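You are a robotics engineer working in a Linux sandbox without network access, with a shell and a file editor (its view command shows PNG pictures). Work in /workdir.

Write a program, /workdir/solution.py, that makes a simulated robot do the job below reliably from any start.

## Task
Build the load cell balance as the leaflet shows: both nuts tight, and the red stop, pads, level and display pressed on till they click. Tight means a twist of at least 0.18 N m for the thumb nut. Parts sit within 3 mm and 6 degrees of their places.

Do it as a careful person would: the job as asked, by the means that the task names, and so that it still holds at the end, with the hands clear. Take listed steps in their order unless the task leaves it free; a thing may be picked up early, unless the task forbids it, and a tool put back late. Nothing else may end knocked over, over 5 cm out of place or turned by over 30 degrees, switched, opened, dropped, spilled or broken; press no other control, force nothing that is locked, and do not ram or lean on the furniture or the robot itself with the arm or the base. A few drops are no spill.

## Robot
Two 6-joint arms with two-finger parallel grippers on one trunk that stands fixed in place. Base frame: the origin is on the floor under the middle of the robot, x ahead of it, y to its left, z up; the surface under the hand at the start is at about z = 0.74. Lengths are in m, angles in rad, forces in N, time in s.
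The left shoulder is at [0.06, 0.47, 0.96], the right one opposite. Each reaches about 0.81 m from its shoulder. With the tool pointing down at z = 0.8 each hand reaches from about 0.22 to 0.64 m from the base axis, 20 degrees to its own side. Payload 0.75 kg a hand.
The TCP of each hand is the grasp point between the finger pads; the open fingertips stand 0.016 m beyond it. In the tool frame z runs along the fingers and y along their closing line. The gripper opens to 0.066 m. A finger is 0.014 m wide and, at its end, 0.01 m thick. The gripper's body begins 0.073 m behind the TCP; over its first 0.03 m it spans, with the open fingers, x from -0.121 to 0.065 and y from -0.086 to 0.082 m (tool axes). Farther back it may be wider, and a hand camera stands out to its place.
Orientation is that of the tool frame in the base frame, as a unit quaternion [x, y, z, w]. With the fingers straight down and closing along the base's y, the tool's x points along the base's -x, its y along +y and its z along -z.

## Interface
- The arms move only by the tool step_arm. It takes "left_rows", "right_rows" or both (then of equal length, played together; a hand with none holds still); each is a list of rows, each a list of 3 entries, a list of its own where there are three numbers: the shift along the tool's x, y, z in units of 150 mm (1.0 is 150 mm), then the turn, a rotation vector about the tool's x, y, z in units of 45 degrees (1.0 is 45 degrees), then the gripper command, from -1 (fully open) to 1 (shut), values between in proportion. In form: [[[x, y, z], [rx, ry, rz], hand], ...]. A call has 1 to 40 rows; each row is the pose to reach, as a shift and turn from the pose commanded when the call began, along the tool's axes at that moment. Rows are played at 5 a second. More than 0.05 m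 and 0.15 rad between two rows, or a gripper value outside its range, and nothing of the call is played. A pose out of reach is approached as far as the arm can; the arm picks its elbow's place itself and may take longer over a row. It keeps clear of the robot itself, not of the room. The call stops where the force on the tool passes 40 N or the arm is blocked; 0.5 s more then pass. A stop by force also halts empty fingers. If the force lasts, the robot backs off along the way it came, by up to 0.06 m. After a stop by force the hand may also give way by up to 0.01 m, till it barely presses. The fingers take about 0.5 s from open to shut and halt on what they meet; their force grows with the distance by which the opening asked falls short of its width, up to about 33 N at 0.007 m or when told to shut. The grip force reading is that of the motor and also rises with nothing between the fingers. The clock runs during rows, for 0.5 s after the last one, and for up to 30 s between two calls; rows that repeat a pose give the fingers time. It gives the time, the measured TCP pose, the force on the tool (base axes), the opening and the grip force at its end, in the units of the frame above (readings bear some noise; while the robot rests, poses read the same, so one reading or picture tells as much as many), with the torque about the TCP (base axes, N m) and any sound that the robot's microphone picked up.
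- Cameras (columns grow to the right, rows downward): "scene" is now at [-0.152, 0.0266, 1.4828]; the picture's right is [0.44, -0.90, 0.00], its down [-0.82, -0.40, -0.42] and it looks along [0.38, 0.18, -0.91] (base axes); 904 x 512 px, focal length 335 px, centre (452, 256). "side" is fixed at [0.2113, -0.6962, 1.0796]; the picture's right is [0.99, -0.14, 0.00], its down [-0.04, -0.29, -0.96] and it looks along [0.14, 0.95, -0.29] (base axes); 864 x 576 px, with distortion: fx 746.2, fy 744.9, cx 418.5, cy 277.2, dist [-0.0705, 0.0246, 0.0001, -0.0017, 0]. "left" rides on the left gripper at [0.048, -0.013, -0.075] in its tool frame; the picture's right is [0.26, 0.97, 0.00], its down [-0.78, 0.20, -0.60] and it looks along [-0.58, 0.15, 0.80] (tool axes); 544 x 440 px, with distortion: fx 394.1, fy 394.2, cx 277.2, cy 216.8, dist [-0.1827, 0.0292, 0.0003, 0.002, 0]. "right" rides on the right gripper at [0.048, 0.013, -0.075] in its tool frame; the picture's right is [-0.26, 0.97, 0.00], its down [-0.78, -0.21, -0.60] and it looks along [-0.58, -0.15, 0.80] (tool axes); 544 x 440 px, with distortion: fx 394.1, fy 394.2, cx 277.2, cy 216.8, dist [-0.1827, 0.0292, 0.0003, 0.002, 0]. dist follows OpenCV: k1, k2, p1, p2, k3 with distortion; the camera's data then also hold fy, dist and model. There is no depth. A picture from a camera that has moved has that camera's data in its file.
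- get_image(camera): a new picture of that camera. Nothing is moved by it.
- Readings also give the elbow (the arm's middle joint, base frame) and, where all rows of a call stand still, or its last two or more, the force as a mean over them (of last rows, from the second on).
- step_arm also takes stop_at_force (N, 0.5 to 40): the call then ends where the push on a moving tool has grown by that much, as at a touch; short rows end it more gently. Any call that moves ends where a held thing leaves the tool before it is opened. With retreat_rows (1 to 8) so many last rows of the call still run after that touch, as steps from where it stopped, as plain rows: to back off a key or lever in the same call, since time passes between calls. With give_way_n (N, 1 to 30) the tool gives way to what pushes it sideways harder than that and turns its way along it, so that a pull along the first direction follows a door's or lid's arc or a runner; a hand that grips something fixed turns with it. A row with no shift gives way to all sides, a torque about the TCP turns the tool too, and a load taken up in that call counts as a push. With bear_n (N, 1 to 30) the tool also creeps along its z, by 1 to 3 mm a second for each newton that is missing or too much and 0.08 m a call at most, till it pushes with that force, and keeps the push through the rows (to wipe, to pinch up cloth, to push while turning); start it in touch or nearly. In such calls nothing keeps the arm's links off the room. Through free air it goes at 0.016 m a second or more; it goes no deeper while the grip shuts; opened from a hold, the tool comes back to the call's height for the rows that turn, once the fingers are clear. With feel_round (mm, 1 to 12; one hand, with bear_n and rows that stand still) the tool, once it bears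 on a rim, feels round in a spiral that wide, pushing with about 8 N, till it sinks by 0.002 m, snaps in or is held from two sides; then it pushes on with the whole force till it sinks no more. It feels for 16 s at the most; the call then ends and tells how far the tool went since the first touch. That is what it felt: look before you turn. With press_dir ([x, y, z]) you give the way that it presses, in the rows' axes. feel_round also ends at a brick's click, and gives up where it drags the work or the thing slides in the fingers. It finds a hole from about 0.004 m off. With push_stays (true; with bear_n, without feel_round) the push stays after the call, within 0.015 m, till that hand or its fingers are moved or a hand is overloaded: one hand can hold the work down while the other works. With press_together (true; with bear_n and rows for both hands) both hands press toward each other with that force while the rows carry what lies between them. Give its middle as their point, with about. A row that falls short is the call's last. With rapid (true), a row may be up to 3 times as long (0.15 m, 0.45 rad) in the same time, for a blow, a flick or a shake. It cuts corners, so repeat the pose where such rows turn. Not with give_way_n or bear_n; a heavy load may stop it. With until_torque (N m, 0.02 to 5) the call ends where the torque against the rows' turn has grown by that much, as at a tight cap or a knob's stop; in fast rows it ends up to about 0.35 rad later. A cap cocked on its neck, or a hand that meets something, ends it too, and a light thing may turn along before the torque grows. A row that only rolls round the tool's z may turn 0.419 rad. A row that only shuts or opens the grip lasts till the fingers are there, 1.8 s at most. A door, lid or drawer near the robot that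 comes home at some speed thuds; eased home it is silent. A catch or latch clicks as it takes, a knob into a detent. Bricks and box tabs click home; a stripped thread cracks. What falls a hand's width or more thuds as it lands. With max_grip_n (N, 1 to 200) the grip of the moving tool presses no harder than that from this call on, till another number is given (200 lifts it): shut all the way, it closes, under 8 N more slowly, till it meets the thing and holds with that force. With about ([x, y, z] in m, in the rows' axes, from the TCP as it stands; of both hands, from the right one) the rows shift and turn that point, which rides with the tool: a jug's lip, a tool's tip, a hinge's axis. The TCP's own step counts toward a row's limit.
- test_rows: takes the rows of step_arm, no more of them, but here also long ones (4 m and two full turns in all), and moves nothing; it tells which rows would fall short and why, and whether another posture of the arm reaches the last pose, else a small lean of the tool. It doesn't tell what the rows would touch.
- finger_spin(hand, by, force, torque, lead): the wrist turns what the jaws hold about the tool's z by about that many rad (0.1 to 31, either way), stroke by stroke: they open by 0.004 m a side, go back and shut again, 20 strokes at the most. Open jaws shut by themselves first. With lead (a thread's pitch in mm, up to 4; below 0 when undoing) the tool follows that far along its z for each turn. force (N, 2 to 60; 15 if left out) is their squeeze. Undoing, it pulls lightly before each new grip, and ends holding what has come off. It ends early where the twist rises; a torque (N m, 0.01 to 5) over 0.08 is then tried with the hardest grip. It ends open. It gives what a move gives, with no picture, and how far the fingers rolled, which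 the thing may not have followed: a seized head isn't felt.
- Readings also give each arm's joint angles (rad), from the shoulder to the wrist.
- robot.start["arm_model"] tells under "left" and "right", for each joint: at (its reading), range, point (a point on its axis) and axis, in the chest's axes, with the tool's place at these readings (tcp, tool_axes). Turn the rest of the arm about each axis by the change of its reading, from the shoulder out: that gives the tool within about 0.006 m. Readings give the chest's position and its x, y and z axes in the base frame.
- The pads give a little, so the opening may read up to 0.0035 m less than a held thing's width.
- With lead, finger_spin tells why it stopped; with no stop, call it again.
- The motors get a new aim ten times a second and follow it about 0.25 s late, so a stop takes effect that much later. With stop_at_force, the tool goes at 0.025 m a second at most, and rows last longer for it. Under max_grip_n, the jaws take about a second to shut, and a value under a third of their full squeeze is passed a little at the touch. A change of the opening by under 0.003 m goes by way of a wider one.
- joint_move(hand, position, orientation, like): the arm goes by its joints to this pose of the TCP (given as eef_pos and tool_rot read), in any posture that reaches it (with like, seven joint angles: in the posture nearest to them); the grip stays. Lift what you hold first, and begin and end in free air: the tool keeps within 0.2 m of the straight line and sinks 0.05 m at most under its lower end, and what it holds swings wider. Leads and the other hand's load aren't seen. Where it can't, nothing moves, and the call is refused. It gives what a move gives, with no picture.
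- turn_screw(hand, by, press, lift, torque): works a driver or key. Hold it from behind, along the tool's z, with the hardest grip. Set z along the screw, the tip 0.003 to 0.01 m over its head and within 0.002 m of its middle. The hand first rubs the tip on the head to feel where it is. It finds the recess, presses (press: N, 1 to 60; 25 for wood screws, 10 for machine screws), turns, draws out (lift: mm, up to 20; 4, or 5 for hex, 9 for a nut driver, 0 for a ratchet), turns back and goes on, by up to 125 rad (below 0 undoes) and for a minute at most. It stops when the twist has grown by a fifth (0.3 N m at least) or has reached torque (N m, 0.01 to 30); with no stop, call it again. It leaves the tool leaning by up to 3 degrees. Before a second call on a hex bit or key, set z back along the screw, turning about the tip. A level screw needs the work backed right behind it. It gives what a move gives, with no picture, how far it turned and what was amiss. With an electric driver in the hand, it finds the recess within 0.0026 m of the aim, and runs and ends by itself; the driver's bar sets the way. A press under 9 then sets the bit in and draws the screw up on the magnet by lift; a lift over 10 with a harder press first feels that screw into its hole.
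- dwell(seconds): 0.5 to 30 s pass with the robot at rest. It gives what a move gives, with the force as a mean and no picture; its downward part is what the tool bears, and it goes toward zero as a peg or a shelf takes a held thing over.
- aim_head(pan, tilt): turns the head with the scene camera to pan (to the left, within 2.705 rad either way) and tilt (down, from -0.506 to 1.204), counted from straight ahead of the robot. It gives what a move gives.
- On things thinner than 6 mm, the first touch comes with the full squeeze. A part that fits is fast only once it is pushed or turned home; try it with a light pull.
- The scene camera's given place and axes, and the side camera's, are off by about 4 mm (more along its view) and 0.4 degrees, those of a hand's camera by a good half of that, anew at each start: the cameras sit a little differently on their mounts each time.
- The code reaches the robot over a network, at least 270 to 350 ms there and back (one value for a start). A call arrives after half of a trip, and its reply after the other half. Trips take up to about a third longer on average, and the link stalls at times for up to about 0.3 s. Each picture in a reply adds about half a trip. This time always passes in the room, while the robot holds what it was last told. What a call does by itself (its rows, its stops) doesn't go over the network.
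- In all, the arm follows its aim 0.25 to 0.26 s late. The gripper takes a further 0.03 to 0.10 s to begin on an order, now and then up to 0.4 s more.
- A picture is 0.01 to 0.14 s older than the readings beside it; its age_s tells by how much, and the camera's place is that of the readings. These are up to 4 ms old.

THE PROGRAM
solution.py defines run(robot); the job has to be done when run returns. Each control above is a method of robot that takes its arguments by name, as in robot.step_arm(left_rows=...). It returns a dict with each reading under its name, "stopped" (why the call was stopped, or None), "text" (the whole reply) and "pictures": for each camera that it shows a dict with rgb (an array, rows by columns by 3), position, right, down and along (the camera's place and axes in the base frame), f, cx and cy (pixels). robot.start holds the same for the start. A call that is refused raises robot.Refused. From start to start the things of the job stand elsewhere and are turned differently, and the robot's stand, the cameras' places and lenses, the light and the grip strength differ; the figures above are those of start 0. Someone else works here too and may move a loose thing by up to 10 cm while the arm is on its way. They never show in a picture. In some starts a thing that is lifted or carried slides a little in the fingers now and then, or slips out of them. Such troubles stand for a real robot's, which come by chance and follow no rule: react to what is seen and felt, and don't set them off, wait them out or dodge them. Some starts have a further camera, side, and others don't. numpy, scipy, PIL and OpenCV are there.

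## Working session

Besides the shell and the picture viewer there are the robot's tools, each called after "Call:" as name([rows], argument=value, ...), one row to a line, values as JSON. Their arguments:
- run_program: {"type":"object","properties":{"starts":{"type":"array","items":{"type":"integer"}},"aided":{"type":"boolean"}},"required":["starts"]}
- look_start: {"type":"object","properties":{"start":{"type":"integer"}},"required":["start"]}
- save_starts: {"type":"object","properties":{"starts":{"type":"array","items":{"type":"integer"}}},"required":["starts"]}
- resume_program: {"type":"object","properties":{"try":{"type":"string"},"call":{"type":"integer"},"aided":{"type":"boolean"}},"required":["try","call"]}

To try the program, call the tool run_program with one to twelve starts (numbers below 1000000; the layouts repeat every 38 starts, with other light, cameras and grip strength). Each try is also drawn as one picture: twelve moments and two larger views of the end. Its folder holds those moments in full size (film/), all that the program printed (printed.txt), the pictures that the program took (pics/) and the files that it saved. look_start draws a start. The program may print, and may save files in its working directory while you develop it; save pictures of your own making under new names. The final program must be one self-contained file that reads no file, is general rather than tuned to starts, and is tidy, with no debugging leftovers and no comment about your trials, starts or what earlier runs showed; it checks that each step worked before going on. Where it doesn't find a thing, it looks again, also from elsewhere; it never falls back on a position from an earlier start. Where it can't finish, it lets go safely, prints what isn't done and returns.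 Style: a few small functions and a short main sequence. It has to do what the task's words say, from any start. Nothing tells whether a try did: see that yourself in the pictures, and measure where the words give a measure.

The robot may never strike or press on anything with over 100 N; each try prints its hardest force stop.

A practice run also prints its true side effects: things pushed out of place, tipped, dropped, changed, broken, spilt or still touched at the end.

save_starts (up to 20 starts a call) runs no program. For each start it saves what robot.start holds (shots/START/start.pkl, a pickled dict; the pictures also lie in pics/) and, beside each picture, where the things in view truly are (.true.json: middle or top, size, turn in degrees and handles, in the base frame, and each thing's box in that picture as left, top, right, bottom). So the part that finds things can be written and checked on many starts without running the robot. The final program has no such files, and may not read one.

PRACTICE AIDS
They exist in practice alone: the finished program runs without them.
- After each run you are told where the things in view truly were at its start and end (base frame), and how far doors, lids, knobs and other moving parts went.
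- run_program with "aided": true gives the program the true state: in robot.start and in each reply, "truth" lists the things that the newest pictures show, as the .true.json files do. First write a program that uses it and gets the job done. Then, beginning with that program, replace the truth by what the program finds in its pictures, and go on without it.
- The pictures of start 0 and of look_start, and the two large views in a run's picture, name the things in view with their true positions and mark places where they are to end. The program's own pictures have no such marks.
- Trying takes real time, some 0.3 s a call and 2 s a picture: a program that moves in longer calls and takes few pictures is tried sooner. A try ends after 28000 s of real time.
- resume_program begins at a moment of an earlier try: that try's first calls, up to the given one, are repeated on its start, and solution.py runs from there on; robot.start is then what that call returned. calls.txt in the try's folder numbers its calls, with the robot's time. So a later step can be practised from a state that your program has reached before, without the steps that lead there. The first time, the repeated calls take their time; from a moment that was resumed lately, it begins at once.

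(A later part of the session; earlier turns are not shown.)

```bash
cd /workdir; cat src/c_parts.py src/d_arm.py
```

```text
# ---------------------------------------------------------------- the shapes of things
# An edge point is a row: place, direction, outward direction, and the mix of R, G, B that is
# greater inside than outside, with a 1 after it where either side may be the greater.

BRIGHT, DARK, EITHER = (0.5, 0.2, 0.3, 0), (-0.33, -0.33, -0.33, 0), (0.33, 0.33, 0.33, 1)
RED, BLUE, WARM, LIME = (1, -1, 0, 0), (-0.5, -0.5, 1, 0), (1, -0.4, -0.6, 0), (0, 0.8, -1, 0)


def polygon(corners, step=2.0):
    """Points and outward normals along a polygon given anticlockwise."""
    corners, rows = np.array(corners, float), []
    for a, b in zip(corners, np.roll(corners, -1, 0)):
        length = norm(b - a)
        x, y = (b - a) / length
        rows += [[*(a + s * np.array([x, y])), y, -x] for s in np.linspace(1.2, length - 1.2, max(2, int(length / step)))]
    return np.array(rows)


def rectangle(length, width, x=0, step=2.0):
    return polygon(np.array([(-1, -1), (1, -1), (1, 1), (-1, 1)]) * (length / 2, width / 2) + (x, 0), step)


def circle(radius, x=0, y=0, count=32):
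    """A negative radius makes a hole."""
    angles = np.arange(count) * 2 * np.pi / count
    out = np.c_[np.cos(angles), np.sin(angles)]
    return np.c_[radius * out + (x, y), out]


def flat(line, z, colour):
    zero = np.zeros(len(line))
    return np.c_[line[:, :2], z + zero, -line[:, 3], line[:, 2], zero, line[:, 2:], zero, np.tile(colour, (len(line), 1))]


def prism(line, low, high, colour, eye):
    """The level edges of an upright body that bound it as seen from the eye."""
    facing = ((eye[:2] - line[:, :2]) * line[:, 2:]).sum(1) > 0
    top, foot = flat(line[facing != (eye[2] > high)], high, colour), flat(line[facing != (eye[2] < low)], low, colour)
    top[:, 8], foot[:, 8] = 1, -1
    return np.vstack([top, foot])


def cylinder(radius, low, high, colour, eye, x=0, y=0, count=32):
    towards = eye[:2] - (x, y)
    angles = np.arctan2(*towards[::-1]) + np.array([-1, 1]) * np.arccos(min(1, radius / norm(towards)))
    flanks = [[x + radius * np.cos(a), y + radius * np.sin(a), z, 0, 0, 1, np.cos(a), np.sin(a), 0, *colour]
              for a in angles for z in np.arange(low + 1.5, high - 1, 3)]
    return np.vstack([prism(circle(radius, x, y, count), low, high, colour, eye), *flanks])


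PLATE_TOP = 14.0
STUD, PEG, RING, BRACKETS = (22.1, 83.1), (22.1, -22.9), (-54.8, -94.9), (-53.8, 70.2)
BRACKET = np.array([(21.6, 12.1), (21.6, 35.6), (-21.6, 35.6), (-21.6, 12.1),
                    (-18.6, 12.1), (-18.6, 32.6), (18.6, 32.6), (18.6, 12.1)])
PLATE_RIM = flat(rectangle(169.5, 249.5, step=5), -1.2, BRIGHT)
BRACKET_RIMS = np.vstack([polygon(side * BRACKET + BRACKETS, 3) for side in (1, -1)])


def plate_shape(eye):
    """The base, from the middle of its top face."""
    return np.vstack([PLATE_RIM, prism(BRACKET_RIMS, 0, 4.1, DARK, eye),
                      prism(circle(14.5, *RING), 0, 4.6, DARK, eye), prism(circle(-11.4, *RING), 0, 4.6, DARK, eye)])


FINGERTIP = 16.0


def finger_shape(gap):
    """The edges that a hand's camera sees of its fingers, in the tool's frame."""
    lines = [((-1.6, -0.35, 15.9), (8.1, -0.35, 15.9), (0, -1, 0.3), 8),
             ((-1.6, -0.35, 15.9), (-19.3, 4.5, -34.1), (0, -1, 0), 20),
             ((8.1, 2.3, 15.9), (14.3, 14.8, -14.1), (1, 0, 1), 16)]
    rows = np.array([[*point, *np.subtract(b, a) / norm(np.subtract(b, a)), *out]
                     for a, b, out, count in lines for point in np.linspace(a, b, count + 2)[1:-1]])
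    rows[:, 1] += gap / 2
    rows = np.vstack([rows, rows * ((1, -1, 1) * 3)])
    return lambda eye: np.c_[rows, np.tile(DARK, (len(rows), 1))]


BLADE = np.array([(-1.6, -0.4, 15.9), (8.1, -0.4, 15.9), (8.1, 2.3, 15.9), (-23.2, 5.5, -45), (-23.2, 27, -45),
                  (20.7, 3, -45), (20.7, 27.6, -45)])
KNUCKLE = np.array([(x, y, z) for x, z in ((24.8, -38), (0, -45), (20, -62)) for y in (4.5, 30)])


def finger_bodies(gap):
    return [(body + (0, gap / 2, 0)) * (1, side, 1) for body in (BLADE, KNUCKLE) for side in (1, -1)]


def block(length, width, height, x=0, y=0):
    return np.array(list(itertools.product((x - length / 2, x + length / 2), (y - width / 2, y + width / 2), (0, height))))


def drum(radius, height, x=0, y=0):
    return np.array([(*point, z) for point in circle(radius * 1.04, x, y, 12)[:, :2] for z in (0, height)])


def holes(x, z, radii, colour):
    """The stud's hole at x and the pins' holes beside it."""
    return np.vstack([flat(circle(radii[abs(k)], x + 15 * k, 0, 14), z, colour) for k in (-1, 0, 1)])


def grip(width, x=0, z=9, yaw=0):
    """Where the fingers pinch a part, and how wide it is there."""
    return rz(yaw) @ at(x, 0, z), width


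@dataclass(eq=False)
class Kind:
    """A kind of part.  Its frame lies in the middle of its foot, with x along it."""
    name: str
    bodies: list        # convex bodies that hold it
    shape: object       # eye -> edge points
    grips: list
    paint: dict         # colours -> the share of its footprint that they cover from afar
    turns: int = 24     # how many ways round it fits
    guises: int = 1     # how many more ways round it looks alike from afar

    @property
    def corners(self):
        return np.vstack(self.bodies)

    @property
    def headings(self):
        return [rz(k * np.pi / 12) for k in range(0, 24 // self.turns, 2)]

    @cached_property
    def sole(self):
        """Points all over its underside."""
        feet = [body[body[:, 2] == 0] for body in self.bodies]
        return np.unique([(a + share * (b - a)).round() for foot in feet for a, b in itertools.combinations(foot, 2)
                          for share in np.linspace(0, 1, int(norm(b - a) / 15) + 2)], axis=0)


QUARTERS = [rz(k * np.pi / 2) for k in range(4)]
CROSS = polygon([apply(turn, (x, y, 0))[:2] for turn in QUARTERS for x, y in ((55, -12), (55, 12), (12, 12))], 3)
CARRIER_PEGS = [turn @ at(46, 0, 9) for turn in QUARTERS]
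SPACER_TOP = np.vstack([flat(rectangle(46, 26), 11.8, BLUE), holes(0, 11.6, (3.9, 2.9), (0, 0, -1, 0))])
NUT_RIM, NUT_BORE = circle(12.75, count=48), flat(circle(3.7, count=16), 13.7, (-1, 0.4, 0.6, 0))
CELL_TOP = np.vstack([flat(rectangle(152, 28, step=3), 22.6, EITHER), flat(rectangle(42, 21.5, step=3), 22.9, EITHER),
                      holes(-53, 22.7, (3.5, 2.5), DARK)])
CARRIER_TOP = np.vstack([holes(0, 8.7, (3.7, 2.7), DARK),
                         *[flat(circle(2.7, *peg[:2, 3], 12), 15.4, BRIGHT) for peg in CARRIER_PEGS]])
DISPLAY_TOP = np.vstack([flat(rectangle(40, 22, -8), 21.4, BRIGHT), flat(circle(5.5, 22, 0, 20), 22, RED)])
PAN_RIM, PAN_FLOOR = flat(circle(66, count=120), 26, EITHER), flat(circle(59.2, count=80), 8, BRIGHT)


def nut_shape(eye):
    return np.vstack([prism(NUT_RIM, 4.4, 14, WARM, eye), flat(NUT_RIM[NUT_RIM[:, 2:] @ eye[:2] > 13], 14, EITHER), NUT_BORE])


def pan_shape(eye):
    return np.vstack([PAN_RIM, PAN_FLOOR[PAN_FLOOR[:, 6:8] @ eye[:2] < 56 + 0.3 * eye[2]]])


STOP = Kind("red stop", [drum(8, 12)], lambda eye: cylinder(7.85, 0.5, 10.5, RED, eye), [grip(16)], {"red": 1})
SPACER = Kind("spacer", [block(46, 26, 12)], lambda eye: SPACER_TOP, [grip(26), grip(46, yaw=np.pi / 2)], {"blue": 1}, 2)
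CELL = Kind("load cell", [block(152, 28, 23), block(34, 6, 43, 53), drum(3, 51, 53)], lambda eye: CELL_TOP,
            [grip(28, x, 12, yaw) for x in (-10, 10) for yaw in (0, np.pi)], {"grey white": 1, "white": 0.15}, 1, 2)
NUT = Kind("thumb nut", [drum(13, 14)], nut_shape, [grip(26, z=10.5)], {"brass": 1})
CARRIER = Kind("carrier", [block(110, 24, 9), block(24, 110, 9), *[drum(3, 16, *peg[:2, 3]) for peg in CARRIER_PEGS]],
               lambda eye: np.vstack([prism(CROSS, 0.3, 8.7, DARK, eye), CARRIER_TOP]),
               [grip(24, -25, 8, yaw) for yaw in (0, np.pi / 2)], {"black": 1}, 2, 2)
PAD = Kind("pad", [drum(7, 19)], lambda eye: cylinder(6.85, 0.5, 18, WARM, eye), [grip(14, z=11)], {"orange": 1})
LEVEL = Kind("level", [drum(11, 16)], lambda eye: np.vstack([cylinder(11, 0.5, 15, EITHER, eye), flat(circle(9), 16, LIME)]),
             [grip(22, z=13)], {"white lime": 1, "lime": 0.15})
DISPLAY = Kind("display", [block(64, 36, 22)], lambda eye: np.vstack([prism(rectangle(64, 36), 0.5, 20, DARK, eye), DISPLAY_TOP]),
               [grip(64 if k % 2 else 36, 0, 13, k * np.pi / 2) for k in range(4)],
               {"black grey white red lime": 1, "black": 0.3, "white lime": 0.1, "red": 0.01}, 1, 2)
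PAN = Kind("pan", [drum(66, 26)], pan_shape, [(at(0, side * 62.5, 18) @ rx(-side * 0.25), 2) for side in (1, -1)],
           {"grey white": 1})
BASE = Kind("base", [block(170, 250, PLATE_TOP)], plate_shape, [], {"white": 1}, 1, 2)
PLATE_BODIES = [block(170, 250, 0), drum(3, 41, *STUD), block(4, 34, 19, *STUD), drum(3, 6, *PEG),
                drum(14.5, 5, *RING), block(43, 71, 4, *BRACKETS)]


@dataclass(eq=False)
class Thing:
    kind: Kind
    pose: np.ndarray

    @property
    def bodies(self):
        return [apply(self.pose, body) for body in self.kind.bodies]


@lru_cache
def hand_points(gap):
    """Points on the side of a gripper that faces its work."""
    fingers = [(x * (7.5 + 20 * back), side * (gap / 2 + y * (10 + 16 * back)), FINGERTIP - 61 * back)
               for back in np.linspace(0, 1, 6) for x in (-1, 0, 1) for y in (0, 0.5, 1) for side in (1, -1)]
    slabs = [(-30, 30, 87, -70), (40, 67, 25, -66), (-122, -40, 27, -85)]
    return np.array(fingers + [(x, y, z) for x0, x1, wide, z in slabs for x in np.linspace(x0, x1, 7)
                               for y in np.linspace(-wide, wide, wide // 7 + 1)])


# ---------------------------------------------------------------- the arms

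UPPER_ARM, FOREARM, HAND = 305.9, 300.1, 199.7
OPEN = 66.0
REACH = 800.0        # along the bench, from the shoulder
STRAIGHTEST = 0.2    # the least bend of the elbow
STIFFNESS = np.array([200, 250, 300, 100, 150, 10])   # N m for each rad that a joint trails its command
DOWN = ry(np.pi)
LAG = np.array([[-2.3, -10, -13, -2.5, -3.5, -2.5], [2.3, -6, -1, 1.2, 3.5, 3]]) / 1000   # command less angle, each way
LAG_SPREAD = np.array([2, 15, 6, 2, 4, 2]) / 1000
LAG_GAIN = np.array([0.12, 0.5, 0.3, 0.12, 0.3, 0.12])
WIGGLE = np.array([0, 0, 0, 0, 0, 0.008])   # keeps fine commands out of the controller's dead band
MOUNT_SPREAD = [2] * 3 + [0.003] * 3
ERROR_SPREAD = np.r_[0.04, 0.02, 0.02, 0.07, 0.07, 0.03, MOUNT_SPREAD, 12, 12, 6, 0.006, 0.006, 0.01]


def forward(q):
    """The tool's pose from the shoulder."""
    return (rz(q[0]) @ ry(q[1]) @ at(z=UPPER_ARM) @ ry(q[2]) @ at(z=FOREARM)
            @ rz(q[3]) @ ry(q[4]) @ rz(q[5]) @ at(z=HAND))


def joints(pose, least=0.0):
    """The joint angles that put the tool at a pose from the shoulder, or as near as the elbow allows."""
    x, y, z = wrist = pose[:3, 3] - HAND * pose[:3, 2]
    elbow = np.arccos(np.clip((wrist @ wrist - UPPER_ARM ** 2 - FOREARM ** 2) / (2 * UPPER_ARM * FOREARM), -1, np.cos(least)))
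    lift = np.arctan2(np.hypot(x, y), z) - np.arctan2(FOREARM * np.sin(elbow), UPPER_ARM + FOREARM * np.cos(elbow))
    swing = np.arctan2(y, x)
    r = (rz(swing) @ ry(lift + elbow)).T @ pose
    return np.array([swing, lift, elbow, np.arctan2(r[1, 2], r[0, 2]), np.arccos(np.clip(r[2, 2], -1, 1)),
                     np.arctan2(r[2, 1], -r[2, 0])])


class Arm:
    """One arm.  Its poses are the true ones: it corrects for its joints' offsets and friction."""

    def __init__(self, robot, side):
        self.robot, self.side, self.sign = robot, side, 1 if side == "left" else -1
        self.shoulder = at(*1000 * (np.array(robot.start["chest position"]) + robot.start["arm_model"][side]["point"][1]))
        self.error = np.zeros(18)   # of the joints, the camera's mount and the shoulder's pose
        self.doubt = np.diag(ERROR_SPREAD ** 2)
        self.lag, self.opening = LAG.copy(), OPEN
        self.parked = self.calibrated = self.clicked = False
        self.read(robot.start)
        self.command = self.q
        self.mount = inv(self.shoulder @ forward(self.q)) @ View(robot.start["pictures"][side]).pose

    def read(self, reply):
        turn = Rotation.from_quat(reply[self.side + "_tool_rot"]).as_matrix()
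        self.q = joints(inv(self.shoulder) @ frame(turn, 1000 * np.array(reply[self.side + "_eef_pos"])))
        self.gap, self.reply = 1000 * reply[self.side + "_finger_gap"], reply
        for sound in re.findall(r"snap|pop", "".join(re.findall(r"heard:.*", reply["text"]))):
            self.clicked = sound == "snap"

    def poses(self, error, q=None):
        """The tool's and the camera's pose, given these errors."""
        tool = self.shoulder @ nudge(error[12:]) @ forward((self.q if q is None else q) + error[:6])
        return tool, tool @ nudge(error[6:12]) @ self.mount

    @property
    def tool(self):
        return self.poses(self.error)[0]

    def solve(self, pose):
        return joints(inv(self.shoulder @ nudge(self.error[12:])) @ pose, STRAIGHTEST) - self.error[:6]

    def reaches(self, pose):
        return self.solve(pose)[2] + self.error[2] > STRAIGHTEST + 0.01

    def strain(self, pose):
        """How awkward a pose is for the arm; infinite where it is out of reach."""
        q = self.solve(pose) + self.error[:6]
        if not (STRAIGHTEST + 0.13 < q[2] < 2.5 and abs(q[3]) < 1.3 and 0.3 < q[4] < 2.05 and abs(q[5]) < 2.85):
            return np.inf
        return 12 * max(0, 0.8 - q[2]) ** 2 + 0.05 * q[5] ** 2

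    def call(self, control, **arguments):
        try:
            self.read(getattr(self.robot, control)(**arguments))
        except self.robot.Refused as refusal:
            raise Trouble("the robot refused a move: %s" % refusal)

    def rest(self):
        """Sets the command anew where the arm stands, after a call that left it unknown."""
        pose = self.shoulder @ forward(self.q)
        self.command = self.q
        self.call("joint_move", hand=self.side, position=list(pose[:3, 3] / 1000),
                  orientation=list(Rotation.from_matrix(pose[:3, :3]).as_quat()), like=self.reply[self.side + "_joint angles"])

    def play(self, commands, **options):
        """Sends joint commands as rows, with rows put between those that lie too far apart."""
        poses = [forward(self.command)]
        for a, b in zip([self.command, *commands], commands):
            step = twist(inv(forward(a)) @ forward(b))
            count = int(max(norm(step[:3]) / 45, norm(step[3:]) / 0.135)) + 1
            poses += [forward(q) for q in np.linspace(a, b, count + 1)[1:]]
        for k in range(0, len(poses) - 1, 40):
            steps = [twist(inv(poses[k]) @ pose) for pose in poses[k + 1:k + 41]]
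            rows = [[list(s[:3] / 150), list(s[3:] / (np.pi / 4)), 1 - 2 * self.opening / OPEN] for s in steps]
            self.call("step_arm", **{self.side + "_rows": rows}, **options)
            self.command = joints(poses[k + len(rows)])
            if stopped := self.reply["stopped"]:
                self.rest()
                raise (Trouble if "left the tool" in stopped else Blocked)("the arm was " + stopped.split(";")[0])

    def lags(self, q):
        """Command less angle for each way that the joints turn, with the arm's weight to be lifted."""
        lags = self.lag.copy()
        lags[0, 1] -= 0.025 * np.sin(q[1]) + 0.019 * np.sin(q[1] + q[2])
        return lags

    def follow(self, path, free=True, finely=False):
        """Goes through joint angles, each command leading by the lag for the way its joint turns."""
        commands, last = [], self.q
        for goal in path:
            way, lags = (goal > last).astype(int), self.lags(goal)
            lead = np.where(goal == last, lags.mean(0), lags[way, range(6)])
            if not commands:
                count = abs(last + lead - self.command).max() / (0.008 if finely else 0.04)
                commands += list(np.linspace(self.command, last + lead, int(count + 0.8) + 1)[1:])
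            commands.append(goal + lead)
            turning, last = goal != last, goal
        if finely:
            commands = [command + WIGGLE * (-1) ** k for k, command in enumerate(commands + commands[-1:] * 2)]
        self.play(commands + [last + lead])
        if free:
            lag = self.lag.copy()
            lag[way, range(6)] += turning * LAG_GAIN * np.clip(last - self.q, -0.015, 0.015)
            self.lag = np.clip(lag, LAG - LAG_SPREAD, LAG + LAG_SPREAD)
            self.command = self.command - (lag - self.lag).sum(0)   # more than friction: the command has drifted

    def line(self, start, goal, step, gently=True):
        """Joint angles along a straight line, `step` mm apart and, if gently, closer at its end."""
        way = twist(inv(start) @ goal)
        count = int(max(norm(way[:3]) / step, norm(way[3:]) / 0.12, gently)) + 1
        shares = np.r_[np.arange(1, count), [count - 0.4, count - 0.1] * gently, count] / count
        return [self.solve(between(start, goal, share)) for share in shares]

    def move(self, goal, step=30, free=True):
        self.follow(self.line(self.tool, goal, step), free)

    def creep(self, goal, free=True):
        """A short and exact move, made with the elbow and the forearm still where the tilt allows."""
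        def miss(q):
            return twist(inv(at(*goal[:3, 3])) @ self.poses(self.error, q)[0] @ inv(goal) @ at(*goal[:3, 3]))
        used = np.eye(6)[[0, 1, 4, 5]]
        slopes = np.array([miss(self.q + joint / 1e4) - miss(self.q) for joint in used]).T * 1e4
        turn = np.linalg.solve(slopes[[0, 1, 2, 5]], -miss(self.q)[[0, 1, 2, 5]]) @ used
        if norm(miss(self.q + turn)[3:]) > 0.022 or abs(turn).max() > 0.04:
            turn = self.solve(goal) - self.q
        self.follow([self.q + share * turn for share in np.linspace(0, 1, int(abs(turn).max() / 0.012) + 3)[1:]], free, True)

    def settle(self, goal, within):
        """Creeps again and again while the tool rests beside its goal, rising only if it must."""
        for _ in range(5):
            *beside, above = (self.tool - goal)[:3, 3]
            if norm(beside) > within or abs(above) > max(2 * within, 1.8):
                self.creep(at(z=min(0, above - 0.3) if above > -1.5 else 1) @ goal)

    def press(self, force, share=1.0):
        """Bears down with a force and no push to the side; a share under 1 lifts against the shoulder's friction."""
        lags = self.lags(self.q)
        lead = lags.mean(0)
        lead[1] = np.interp(share, [0, 1], lags[:, 1])
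        levers = np.array([(forward(self.q) - forward(self.q + turn))[2, 3] for turn in np.eye(6) / 1000])
        self.play(np.linspace(self.command, self.q + lead + force * levers / STIFFNESS, 4)[1:])

    def relax(self):
        self.press(0, 0.5)

    def roll(self, angle, step, **options):
        """Rolls the wrist to an angle; tells whether it got there without a stop."""
        turn = angle - self.command[5]
        turns = np.linspace(0, turn, int(abs(turn) / step) + 2)[1:]
        rows = [[[0, 0, 0], [0, 0, turn / (np.pi / 4)], 1 - 2 * self.opening / OPEN] for turn in turns]
        self.call("step_arm", **{self.side + "_rows": rows}, **options)
        self.command, stopped = np.r_[self.command[:5], angle], self.reply["stopped"]
        if stopped:
            self.rest()
        return not stopped

    def grip(self, opening, **options):
        self.opening = min(opening, OPEN)
        self.play([self.command] * 2, **options)

    def look(self):
        """A picture from the hand, at the camera's true pose and with the fingers marked."""
        view = View(self.robot.get_image(camera=self.side)["pictures"][self.side])
        self.q = joints(inv(self.shoulder) @ view.pose @ inv(self.mount))
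        view.pose = self.poses(self.error)[1]
        for body in finger_bodies(self.gap):
            view.hide(apply(self.tool, body))
        return view

    def learn(self, view, fit, truly, spread):
        """Corrects the arm's errors by a fit of something whose pose is known (None: its fingers)."""
        seen, error = inv(view.pose) @ fit.pose, self.error

        def miss(error):
            tool, camera = self.poses(error)
            return twist(inv(camera @ seen) @ (tool if truly is None else truly))
        noise = inv(fit.sharpness + 1e-4 * np.eye(6)) + np.diag(np.square(spread))
        for _ in range(3):
            slopes = np.array([(miss(error + step) - miss(error)) / step.sum() for step in np.diag(ERROR_SPREAD / 1000)]).T
            surprise = miss(error) + slopes @ (self.error - error)
            weight = inv(slopes @ self.doubt @ slopes.T + noise)
            gain = self.doubt @ slopes.T @ weight
            error = self.error - gain @ surprise
        likely = fit.share > 0.6 and surprise @ weight @ surprise < 30 + fit.hits * (fit.share > 0.8)
        if likely:
            self.error, self.doubt = error, self.doubt - gain @ slopes @ self.doubt
            view.pose = self.poses(error)[1]
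        return likely
```

```bash
cd /workdir; cat src/e_plan.py src/f_move.py src/g_survey.py
```

```text
# ---------------------------------------------------------------- planning

CELL_SIZE, MAP_CORNER, MAP_SHAPE = 3.0, np.array([150, -560]), (410, 240)
PINCH = np.array([1.5, 0, 10])   # the point between the pads that is set on a grip
LEANS = np.radians([0, 2.5, 5, 7.5, 10, 15, 20, 25, 30, 35, 40, 45, 50, -8, -16])
SKEWS = 0, -0.3, 0.3, -0.55, 0.55
RETAKE = 2.5                     # the cost of setting a part down and taking it anew
RELAY = 30.0                     # and of doing so at a spot from which it cannot get to its seat either


def cells(points):
    """Column and row on the map of the bench."""
    return np.clip(np.round((np.asarray(points)[..., :2] - MAP_CORNER) / CELL_SIZE).astype(np.int32), 0,
                   np.array(MAP_SHAPE[::-1]) - 1)


def widen(image, mm):
    return cv2.dilate(image, cv2.getStructuringElement(cv2.MORPH_ELLIPSE, (2 * round(mm / CELL_SIZE) + 1,) * 2))


def overlap(heights, points):
    """How deep the points reach into what stands on the bench."""
    column, row = cells(points).T
    return (heights[row, column] - points[:, 2]).max()


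@dataclass
class Grasp:
    arm: Arm
    hold: np.ndarray   # the tool's pose in the part's frame
    width: float
    lean: float
    skew: float = 0    # of the fingers to the part's sides, before they shut

    @property
    def span(self):
        return (self.width + 14 * abs(np.sin(self.skew))) / np.cos(self.skew)

    @property
    def opening(self):
        return min(OPEN, self.span + 14)

    @property
    def tight(self):
        return self.span > OPEN - 6


def grasps(arms, kind):
    for arm, (place, width), lean in itertools.product(arms, kind.grips, LEANS):
        rise = 7.5 * abs(np.sin(lean)) + 6 * (np.cos(lean) - 1)
        pinch = PINCH * (kind is not NUT, 1, 1)
        yield Grasp(arm, place @ at(z=rise) @ ry(-lean) @ DOWN @ at(*-pinch), width, lean)


class Room:
    """The room that the bench leaves a hand that is to handle a thing, now or some steps ahead."""

    def __init__(self, bench, thing, ahead=0):
        self.known = np.full(MAP_SHAPE, TABLE, np.float32)
        for body in sorted(bench.bodies(thing, ahead), key=lambda body: body[:, 2].max()):
            cv2.fillConvexPoly(self.known, cv2.convexHull(cells(body)), body[:, 2].max())
        self.close, self.clutter = widen(self.known, 4), widen(bench.clutter, 6)
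        self.wide = np.maximum(widen(self.known, 12), self.clutter)

    def best(self, grasp, kind, pose, rise=20):
        """The cost of holding a part at a pose, and that pose turned the best way round."""
        points, best = hand_points(grasp.opening), (np.inf, None)
        margins = np.where(points[:, 2:] < -20, (0, 0, 6), 0)
        for turn in range(kind.turns):
            turned = pose @ rz(2 * np.pi * turn / kind.turns + grasp.skew)
            tool = turned @ grasp.hold
            cost = grasp.arm.strain(tool)
            if cost < best[0]:
                hand = apply(tool, points) - margins
                cost += grasp.arm.strain(at(z=rise) @ tool) + np.clip(overlap(self.wide, hand) / 15, 0, 4)
                if cost < best[0] and overlap(self.close, hand) < 0:
                    best = cost, turned
        return best

    def free_spots(self, kind, near):
        """Poses on the bench, well apart and nearest first, at which a part can be set down."""
        radius = norm(kind.corners[:, :2], axis=1).max()
        taken = widen(np.maximum(self.known, self.clutter), radius + 18) > TABLE + 1
        points = np.argwhere(~taken)[:, ::-1] * CELL_SIZE + MAP_CORNER
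        spots = []
        while len(points) and len(spots) < 8:
            spots.append(points[norm(points - near, axis=1).argmin()])
            points = points[norm(points - spots[-1], axis=1) > 60]
        return [at(*spot, TABLE) @ turn for spot in spots for turn in kind.headings]


class Plan:
    """How a part gets to its seat: in one go, or by way of a spot where it can be taken anew."""

    def __init__(self, bench, thing):
        self.bench, self.thing, self.kind = bench, thing, thing.kind
        ahead, self.step = next((k, step) for k, step in enumerate(bench.to_do) if step.kind is thing.kind)
        self.due, self.room, self.options = ahead == 0, Room(bench, thing, ahead), list(grasps(bench.arms, thing.kind))

    def holds(self, ahead):
        """The ways to take the part where it lies, cheapest first: cost, grasp and the part's pose as grasped."""
        room, holds = Room(self.bench, self.thing, ahead), []
        for grasp, skew in itertools.product(self.options, SKEWS if self.kind in (SPACER, CELL, DISPLAY) else (0,)):
            grasp = replace(grasp, skew=skew)
            if grasp.span < OPEN:
                cost, pose = room.best(grasp, self.kind, self.thing.pose)
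                holds.append((cost + 2.5 * grasp.lean ** 2 + 12 * abs(skew) + 12 * grasp.tight, grasp, pose))
        return sorted(holds, key=lambda hold: hold[0])

    def hemmed_in(self):
        """Whether the next step would make the part much harder to take."""
        near = norm((self.thing.pose - self.bench.seat(self.bench.to_do[0]))[:2, 3]) < 220
        return near and self.holds(1)[0][0] > self.holds(0)[0][0] + RETAKE

    def put(self, grasp):
        cost, pose = self.room.best(grasp, self.kind, self.bench.seat(self.step), self.step.depth + 12)
        cost += (100 if self.kind is NUT else 4) * grasp.lean ** 2 + 60 * max(0, grasp.lean - 0.42) ** 2
        return cost + 20 * grasp.tight, pose

    @cached_property
    def puts(self):
        return np.array([self.put(grasp)[0] for grasp in self.options])

    @cached_property
    def stages(self):
        """Spots for setting the part down, each with the cost of going on from there."""
        spots = self.room.free_spots(self.kind, self.bench.plate[:2, 3])
        if self.due:
            on_base = [self.bench.plate @ at(x, y) @ turn for x, y in ((-58, -30), (-70, -20), (-70, 0)) for turn in self.kind.headings]
            spots += [spot for spot in on_base if overlap(self.room.close, apply(spot, self.kind.sole)) < 1]
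        useful = [(put, grasp) for put, grasp in zip(self.puts, self.options) if put < self.puts.min() + RETAKE]
        at_worst = [RELAY if self.due else np.inf]
        stages = [(RETAKE + min(at_worst + [put + self.room.best(grasp, self.kind, spot)[0] for put, grasp in useful]), spot)
                  for spot in spots if useful]
        return sorted(stages, key=lambda stage: stage[0])

    def onward(self, grasp, bound=np.inf):
        """The cost of going on with a grasp, the part's next pose, and whether that is its seat."""
        best = (*self.put(grasp), True) if self.due else (np.inf, None, False)
        if min(best[0], bound) > self.puts.min() + RETAKE:
            for rest, spot in self.stages:
                if rest < min(best[0], bound):
                    cost, pose = self.room.best(grasp, self.kind, spot)
                    best = min(best, (rest + cost, pose, False), key=lambda option: option[0])
        return best

    def take(self):
        """The cost of the best way to take the part, and its grasp."""
        best = np.inf, None
        for cost, grasp, pose in self.holds(0):
            if cost < best[0]:
                cost += self.onward(replace(grasp, skew=0), best[0] - cost)[0]
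            if cost < best[0]:
                best = cost, replace(grasp, hold=inv(self.thing.pose) @ pose @ grasp.hold)
        return best


def choose(bench, thorough):
    """The plan and grasp for the handiest part that is due, after any that this one would hem in."""
    options = []
    for plan in (Plan(bench, thing) for thing in bench.loose):
        urgent = thorough and plan.hemmed_in()
        if urgent or plan.due:
            cost, grasp = plan.take()
            options.append((cost + 50 * plan.due - 100 * urgent, plan, grasp))
    cost, plan, grasp = min(options, key=lambda option: option[0], default=(np.inf, None, None))
    if grasp is None:
        raise Trouble("no %s is to be seen within reach" % bench.to_do[0].kind.name)
    return plan, grasp


# ---------------------------------------------------------------- getting about

PLATE_SPREAD = [0.3] * 3 + [0.0015] * 3


def routes(arm, goal):
    """Straight ways from the tool to a goal, with the wrist rolling evenly, early or late."""
    start = arm.tool
    first, last = arm.solve(start), arm.solve(goal)
    count = int(max(norm((goal - start)[:3, 3]) / 28, abs(last - first).max() / 0.12)) + 2
    for pace in (lambda s: s), (lambda s: 1 - (1 - s) ** 3), (lambda s: s ** 3):
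        yield [frame(arm.poses(arm.error, first + np.r_[[s] * 5, pace(s)] * (last - first))[0][:3, :3],
                     (start + s * (goal - start))[:3, 3]) for s in np.linspace(0, 1, count)]


def travel(bench, arm, goal, floor=TABLE + 30):
    """Goes to a goal, lifting the hand and its load just clear of what lies between."""
    room, points = Room(bench, bench.held and bench.held[0]), hand_points(OPEN)
    if bench.held:
        thing, grasp = bench.held
        points = np.vstack([hand_points(grasp.width), apply(inv(grasp.hold), thing.kind.sole)])
    route = min(routes(arm, goal), key=lambda route: sum(max(0, overlap(room.wide, apply(pose, points)) - 30)
                                                         for pose in route) / len(route))
    heights = np.maximum(np.minimum(room.wide, np.maximum(widen(room.known, 12), TABLE + 60)) + 14, floor)
    needs = [max(0, overlap(heights, apply(pose, points))) for pose in route]
    route = [at(z=min(max(needs[:k + 2]), max(needs[max(0, k - 1):]))) @ pose for k, pose in enumerate(route)]
    if arm.parked:
        arm.rest()   # a stop of the other arm may have shifted this one's command
    arm.parked = False
    arm.follow([*arm.line(arm.tool, route[0], 25, gently=False), *map(arm.solve, route[1:-1]), *arm.line(route[-1], goal, 25)])


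def park(bench, arm):
    if not arm.parked:
        travel(bench, arm, at(*arm.shoulder[:3, 3] + (280, 0, 60)) @ DOWN, TABLE + 140)
        arm.parked = True


def call_up(bench, arm):
    """Makes room for one arm to work."""
    bench.arm = arm
    for other in bench.arms:
        if other is not arm:
            park(bench, other)


def view_from(bench, arm, target, back, side, height):
    """A picture with a target in its clear part, from a place on the way to the arm's shoulder."""
    way = target[:2] - arm.shoulder[:2, 3]
    ahead = at(*arm.shoulder[:2, 3], TABLE) @ rz(np.arctan2(way[1], way[0]))
    place = apply(ahead, (min(norm(way), 600) - back, side, height))
    x, y, z = target - place
    call_up(bench, arm)
    travel(bench, arm, at(*place) @ rz(np.arctan2(y, x)) @ ry(0.42 - np.arctan2(np.hypot(x, y) + 48, 75 - z)) @ DOWN,
           TABLE + min(height, 140) - 25)
    return arm.look()


def calibrate(bench, arm):
    """Learns an arm's errors from pictures of its own fingers and of the base."""
    plate, fingers, plates = bench.plate, 0, 0
    for place in (70, 0, 190), (60, 100, 130), (180, 0, 130), (60, -100, 130), (70, 0, 110):
        view = view_from(bench, arm, plate[:3, 3], *place)
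        fit = view.fit(plate_shape, plate, [25] * 3 + [0.1] * 3, 60, (0,) if plates else (-0.06, 0, 0.06))
        note("calib", view, BASE, fit, plate)
        plates += fit.hits > 80 and arm.learn(view, fit, plate, PLATE_SPREAD)
        if fingers < 2:
            view.free[3:-3, 3:-3] = 1
            fit = view.fit(finger_shape(arm.gap), view.pose @ inv(nudge(arm.error[6:12]) @ arm.mount), MOUNT_SPREAD, 24)
            fingers += fit.share > 0.8 and arm.learn(view, fit, None, PLATE_SPREAD)
    say("calibrated", arm.side, plates, fingers, arm.error[:6] * 1000, arm.error[6:9], arm.error[12:15])
    if plates < 3 or not fingers:
        raise Trouble("the %s hand cannot make out the base" % arm.side)
    arm.calibrated = True


# ---------------------------------------------------------------- surveying the bench

MAP_POINTS = np.dstack(np.meshgrid(*map(np.arange, MAP_SHAPE[::-1]))) * CELL_SIZE + MAP_CORNER


def from_above(view, image, z):
    """What a picture shows of each cell of the map, at a height."""
    return sample(image, view.project(np.dstack([MAP_POINTS, np.full(MAP_SHAPE, z)])))


def colours_of(view):
    """Masks of the picture by colour, with the green of the bench as the measure."""
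    logs = np.log(view.image + 8)
    tint = np.dstack([logs[..., 0] - logs[..., 1], logs[..., 1] - logs[..., 2], logs.mean(2)])
    bench = from_above(view, tint, TABLE).reshape(-1, 3)
    red, yellow, light = np.moveaxis(tint - np.median(bench[(bench[:, 0] < -0.09) & (bench[:, 1] > 0.03)], 0), 2, 0)
    hue, strength = np.degrees(np.arctan2(yellow, red)), np.hypot(red, yellow)

    def hues(low, high, least):
        return (hue > low) & (hue < high) & (strength > least)
    green = (strength < 0.085) & (abs(light + 0.1) < 0.8)
    masks = {"red": hues(-20, 17, 0.45), "orange": hues(17, 46, 0.4), "brass": hues(46, 75, 0.35),
             "lime": hues(70, 130, 0.15) & (light > 0.15), "blue": hues(-150, -95, 0.3), "grey": strength < 0.33,
             "black": (light < -0.4) & (strength < 0.4), "white": (light > 0.25) & (red < 0.3) & (yellow > -0.3)}
    return {"green": green * view.free, **{name: (mask & ~green) * view.free for name, mask in masks.items()}}


def stencil(bodies, grow):
    """A kernel on the map's grid that covers the bodies' footprint and a margin round it."""
    half = int(max(norm(body[:, :2], axis=1).max() for body in bodies) / CELL_SIZE) + 10
    fine = np.zeros((6 * half + 3,) * 2, np.uint8)
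    for body in bodies:
        cv2.fillConvexPoly(fine, cv2.convexHull(np.round(body[:, :2] * 3 / CELL_SIZE + 3 * half + 1).astype(np.int32)), 1)
    near = cv2.distanceTransform(1 - fine, cv2.DIST_L2, 5) * CELL_SIZE / 3 <= grow
    return cv2.resize(near.astype(np.float32), None, fx=1 / 3, fy=1 / 3, interpolation=cv2.INTER_AREA)


def matches(view, colours, kind, ground):
    """The poses on the bench at which a kind of part shows, best first, with their scores."""
    height = kind.bodies[0][:, 2].max()
    layers = [(from_above(view, np.minimum(sum(colours[name] for name in names.split()), 1), TABLE + height / 2), share)
              for names, share in kind.paint.items()]
    ground, scores = from_above(view, ground, TABLE + height / 2), []
    yaws = [0] if kind.turns == 24 else np.arange(0, 2 * np.pi / kind.turns / kind.guises, np.pi / 30)
    for yaw in yaws:
        bodies = Thing(kind, rz(yaw)).bodies
        inside, ring = stencil(bodies, 0), stencil(bodies, 0.4 * height + 10) - stencil(bodies, 0.4 * height + 3)
        shares = [np.minimum(cv2.filter2D(layer, -1, inside / inside.sum()) / share, 1) for layer, share in layers]
        scores.append(np.prod(shares, 0) * cv2.filter2D(ground, -1, ring / ring.sum()) ** 2)
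    score, turn, found = np.max(scores, 0), np.argmax(scores, 0), []
    while score.max() > 0.12 and len(found) < 8:
        cell = np.unravel_index(score.argmax(), MAP_SHAPE)
        found.append((score[cell], at(*MAP_POINTS[cell], TABLE) @ rz(yaws[turn[cell]])))
        cv2.circle(score, cell[::-1], int(4 + norm(kind.corners[:, :2], axis=1).max() / CELL_SIZE), 0, -1)
    return found


def find_base(view):
    colours = colours_of(view)
    fits = [view.fit(plate_shape, pose @ at(z=PLATE_TOP) @ rz(turn), [8, 8, 0.1, 0.001, 0.001, 0.1])
            for score, pose in matches(view, colours, BASE, colours["green"])[:1] if score > 0.4 for turn in (0, np.pi)]
    if not fits:
        raise Trouble("the base is not to be seen")

    def darkness(fit):
        return -sample(view.image, view.project(apply(fit.pose, prism(BRACKET_RIMS, 0, 4, DARK, np.zeros(3))[:, :3]))[None]).mean()
    pose = max(fits, key=darkness).pose
    return at(*pose[:2, 3], TABLE + PLATE_TOP) @ rz(yaw_of(pose))


def find_parts(bench, view, kinds):
    """The loose parts of these kinds that may show in a picture, with their scores."""
    for thing in bench.built.values():
        for body in thing.bodies:
            view.hide(body, 1)
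    colours, unknown = colours_of(view), view.free.copy()
    view.hide(apply(bench.plate, PLATE_BODIES[0]), 1)
    ground = np.maximum.reduce([colours["green"], colours["white"] * (1 - view.free), 1 - unknown])
    colours.update({name: colours[name] * view.free for name in ("white", "grey")})
    for kind in kinds:
        for score, pose in matches(view, colours, kind, ground):
            sightline = (view.pose - pose)[:3, 3]
            raised = at(*sightline * PLATE_TOP / sightline[2]) @ pose
            on_base = (abs((inv(bench.plate) @ raised)[:2, 3]) < PLATE_BODIES[0].max(0)[:2]).all()
            doubts = sum(norm((pose - miss.pose)[:2, 3]) < 20 for miss in bench.misses if miss.kind is kind)
            if any(norm((pose - arm.shoulder)[:2, 3]) < REACH for arm in bench.arms):
                yield score * 0.6 ** doubts, Thing(kind, raised if on_base else pose)


def find_clutter(bench, view):
    """How high the things that are no part of the job can be at the most."""
    for body in bench.bodies():
        view.hide(body, 2)
    green = colours_of(view)["green"]
    other = cv2.morphologyEx(view.free - green, cv2.MORPH_OPEN, np.ones((2, 2)))
    solid = np.cumprod([from_above(view, other, TABLE + z) > 0.5 for z in range(4, 240, 12)], 0)
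    off_bench = np.cumsum(from_above(view, green, TABLE) > 0.5, 1) < 3
    return (TABLE + np.where(off_bench, 2, 12 * solid.sum(0))).astype(np.float32)


class Bench:
    """What is known of the bench, and the arms that work at it."""

    def __init__(self, robot):
        self.robot, self.arms = robot, [Arm(robot, "left"), Arm(robot, "right")]
        self.plate, self.clutter = None, np.full(MAP_SHAPE, TABLE, np.float32)
        self.loose, self.built = [], {}
        self.held = None    # a loose thing and its grasp
        self.taken_from = None
        self.arm = None     # the arm that worked last
        self.misses = []    # things that were not where they seemed to be

    @property
    def to_do(self):
        return [step for step in STEPS if step.name not in self.built]

    def bodies(self, but=None, ahead=0):
        things = [thing for thing in [*self.loose, *self.built.values()] if thing is not but]
        things += [Thing(step.kind, self.seat(step)) for step in self.to_do[:ahead]]
        base = [] if self.plate is None else [apply(self.plate, body) for body in PLATE_BODIES]
        return base + [body for thing in things for body in thing.bodies]

    def seat(self, step):
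        if step.host in self.built:
            return self.built[step.host].pose @ step.place
        return next((self.seat(host) for host in STEPS if host.name == step.host), self.plate) @ step.place

    def allow_for_sliding(self, spread):
        """Doubts the arms' poses anew, since they are reckoned from a base that may have slid."""
        for arm in self.arms:
            link = inv(arm.shoulder) @ self.plate
            change = np.array([twist(link @ nudge(step) @ inv(link)) for step in np.diag([1, 1, 0.1, 0, 0, 0.01]) * spread])
            arm.doubt[12:, 12:] += change.T @ change

    def head_picture(self, pan):
        for arm in self.arms:
            park(self, arm)
        self.robot.aim_head(pan=pan, tilt=0.9)
        return self.robot.get_image(camera="scene")["pictures"]["scene"]

    def views(self, picture):
        """The view from the head, then views from the hands."""
        yield View(picture)
        for arm, (x, y) in itertools.product(self.arms, [(100, 60), (-40, 60), (60, 330)]):
            if arm.calibrated:
                yield view_from(self, arm, self.plate[:3, 3] + (x, arm.sign * y, 0), 130, 0, 230)

    def survey(self, pan, needed):
        """Finds the parts that are still to be mounted, looking on till one of the needed kind shows."""
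        picture, found = self.head_picture(pan), []
        if self.plate is None:
            self.plate = find_base(View(picture))
        counts = Counter(step.kind for step in self.to_do)
        for view in self.views(picture):
            found += find_parts(self, view, counts)
            if any(score > 0.35 and thing.kind is needed for score, thing in found):
                break
        self.loose = []
        for score, thing in sorted(found, key=lambda match: -match[0]):
            if counts[thing.kind] and all(norm((thing.pose - other.pose)[:2, 3]) > 20 for other in self.loose):
                counts[thing.kind] -= 1
                self.loose.append(thing)
                say("found", thing.kind.name, round(score, 2), thing.pose[:3, 3].round(), round(np.degrees(yaw_of(thing.pose))))
        self.clutter = find_clutter(self, View(picture))
```

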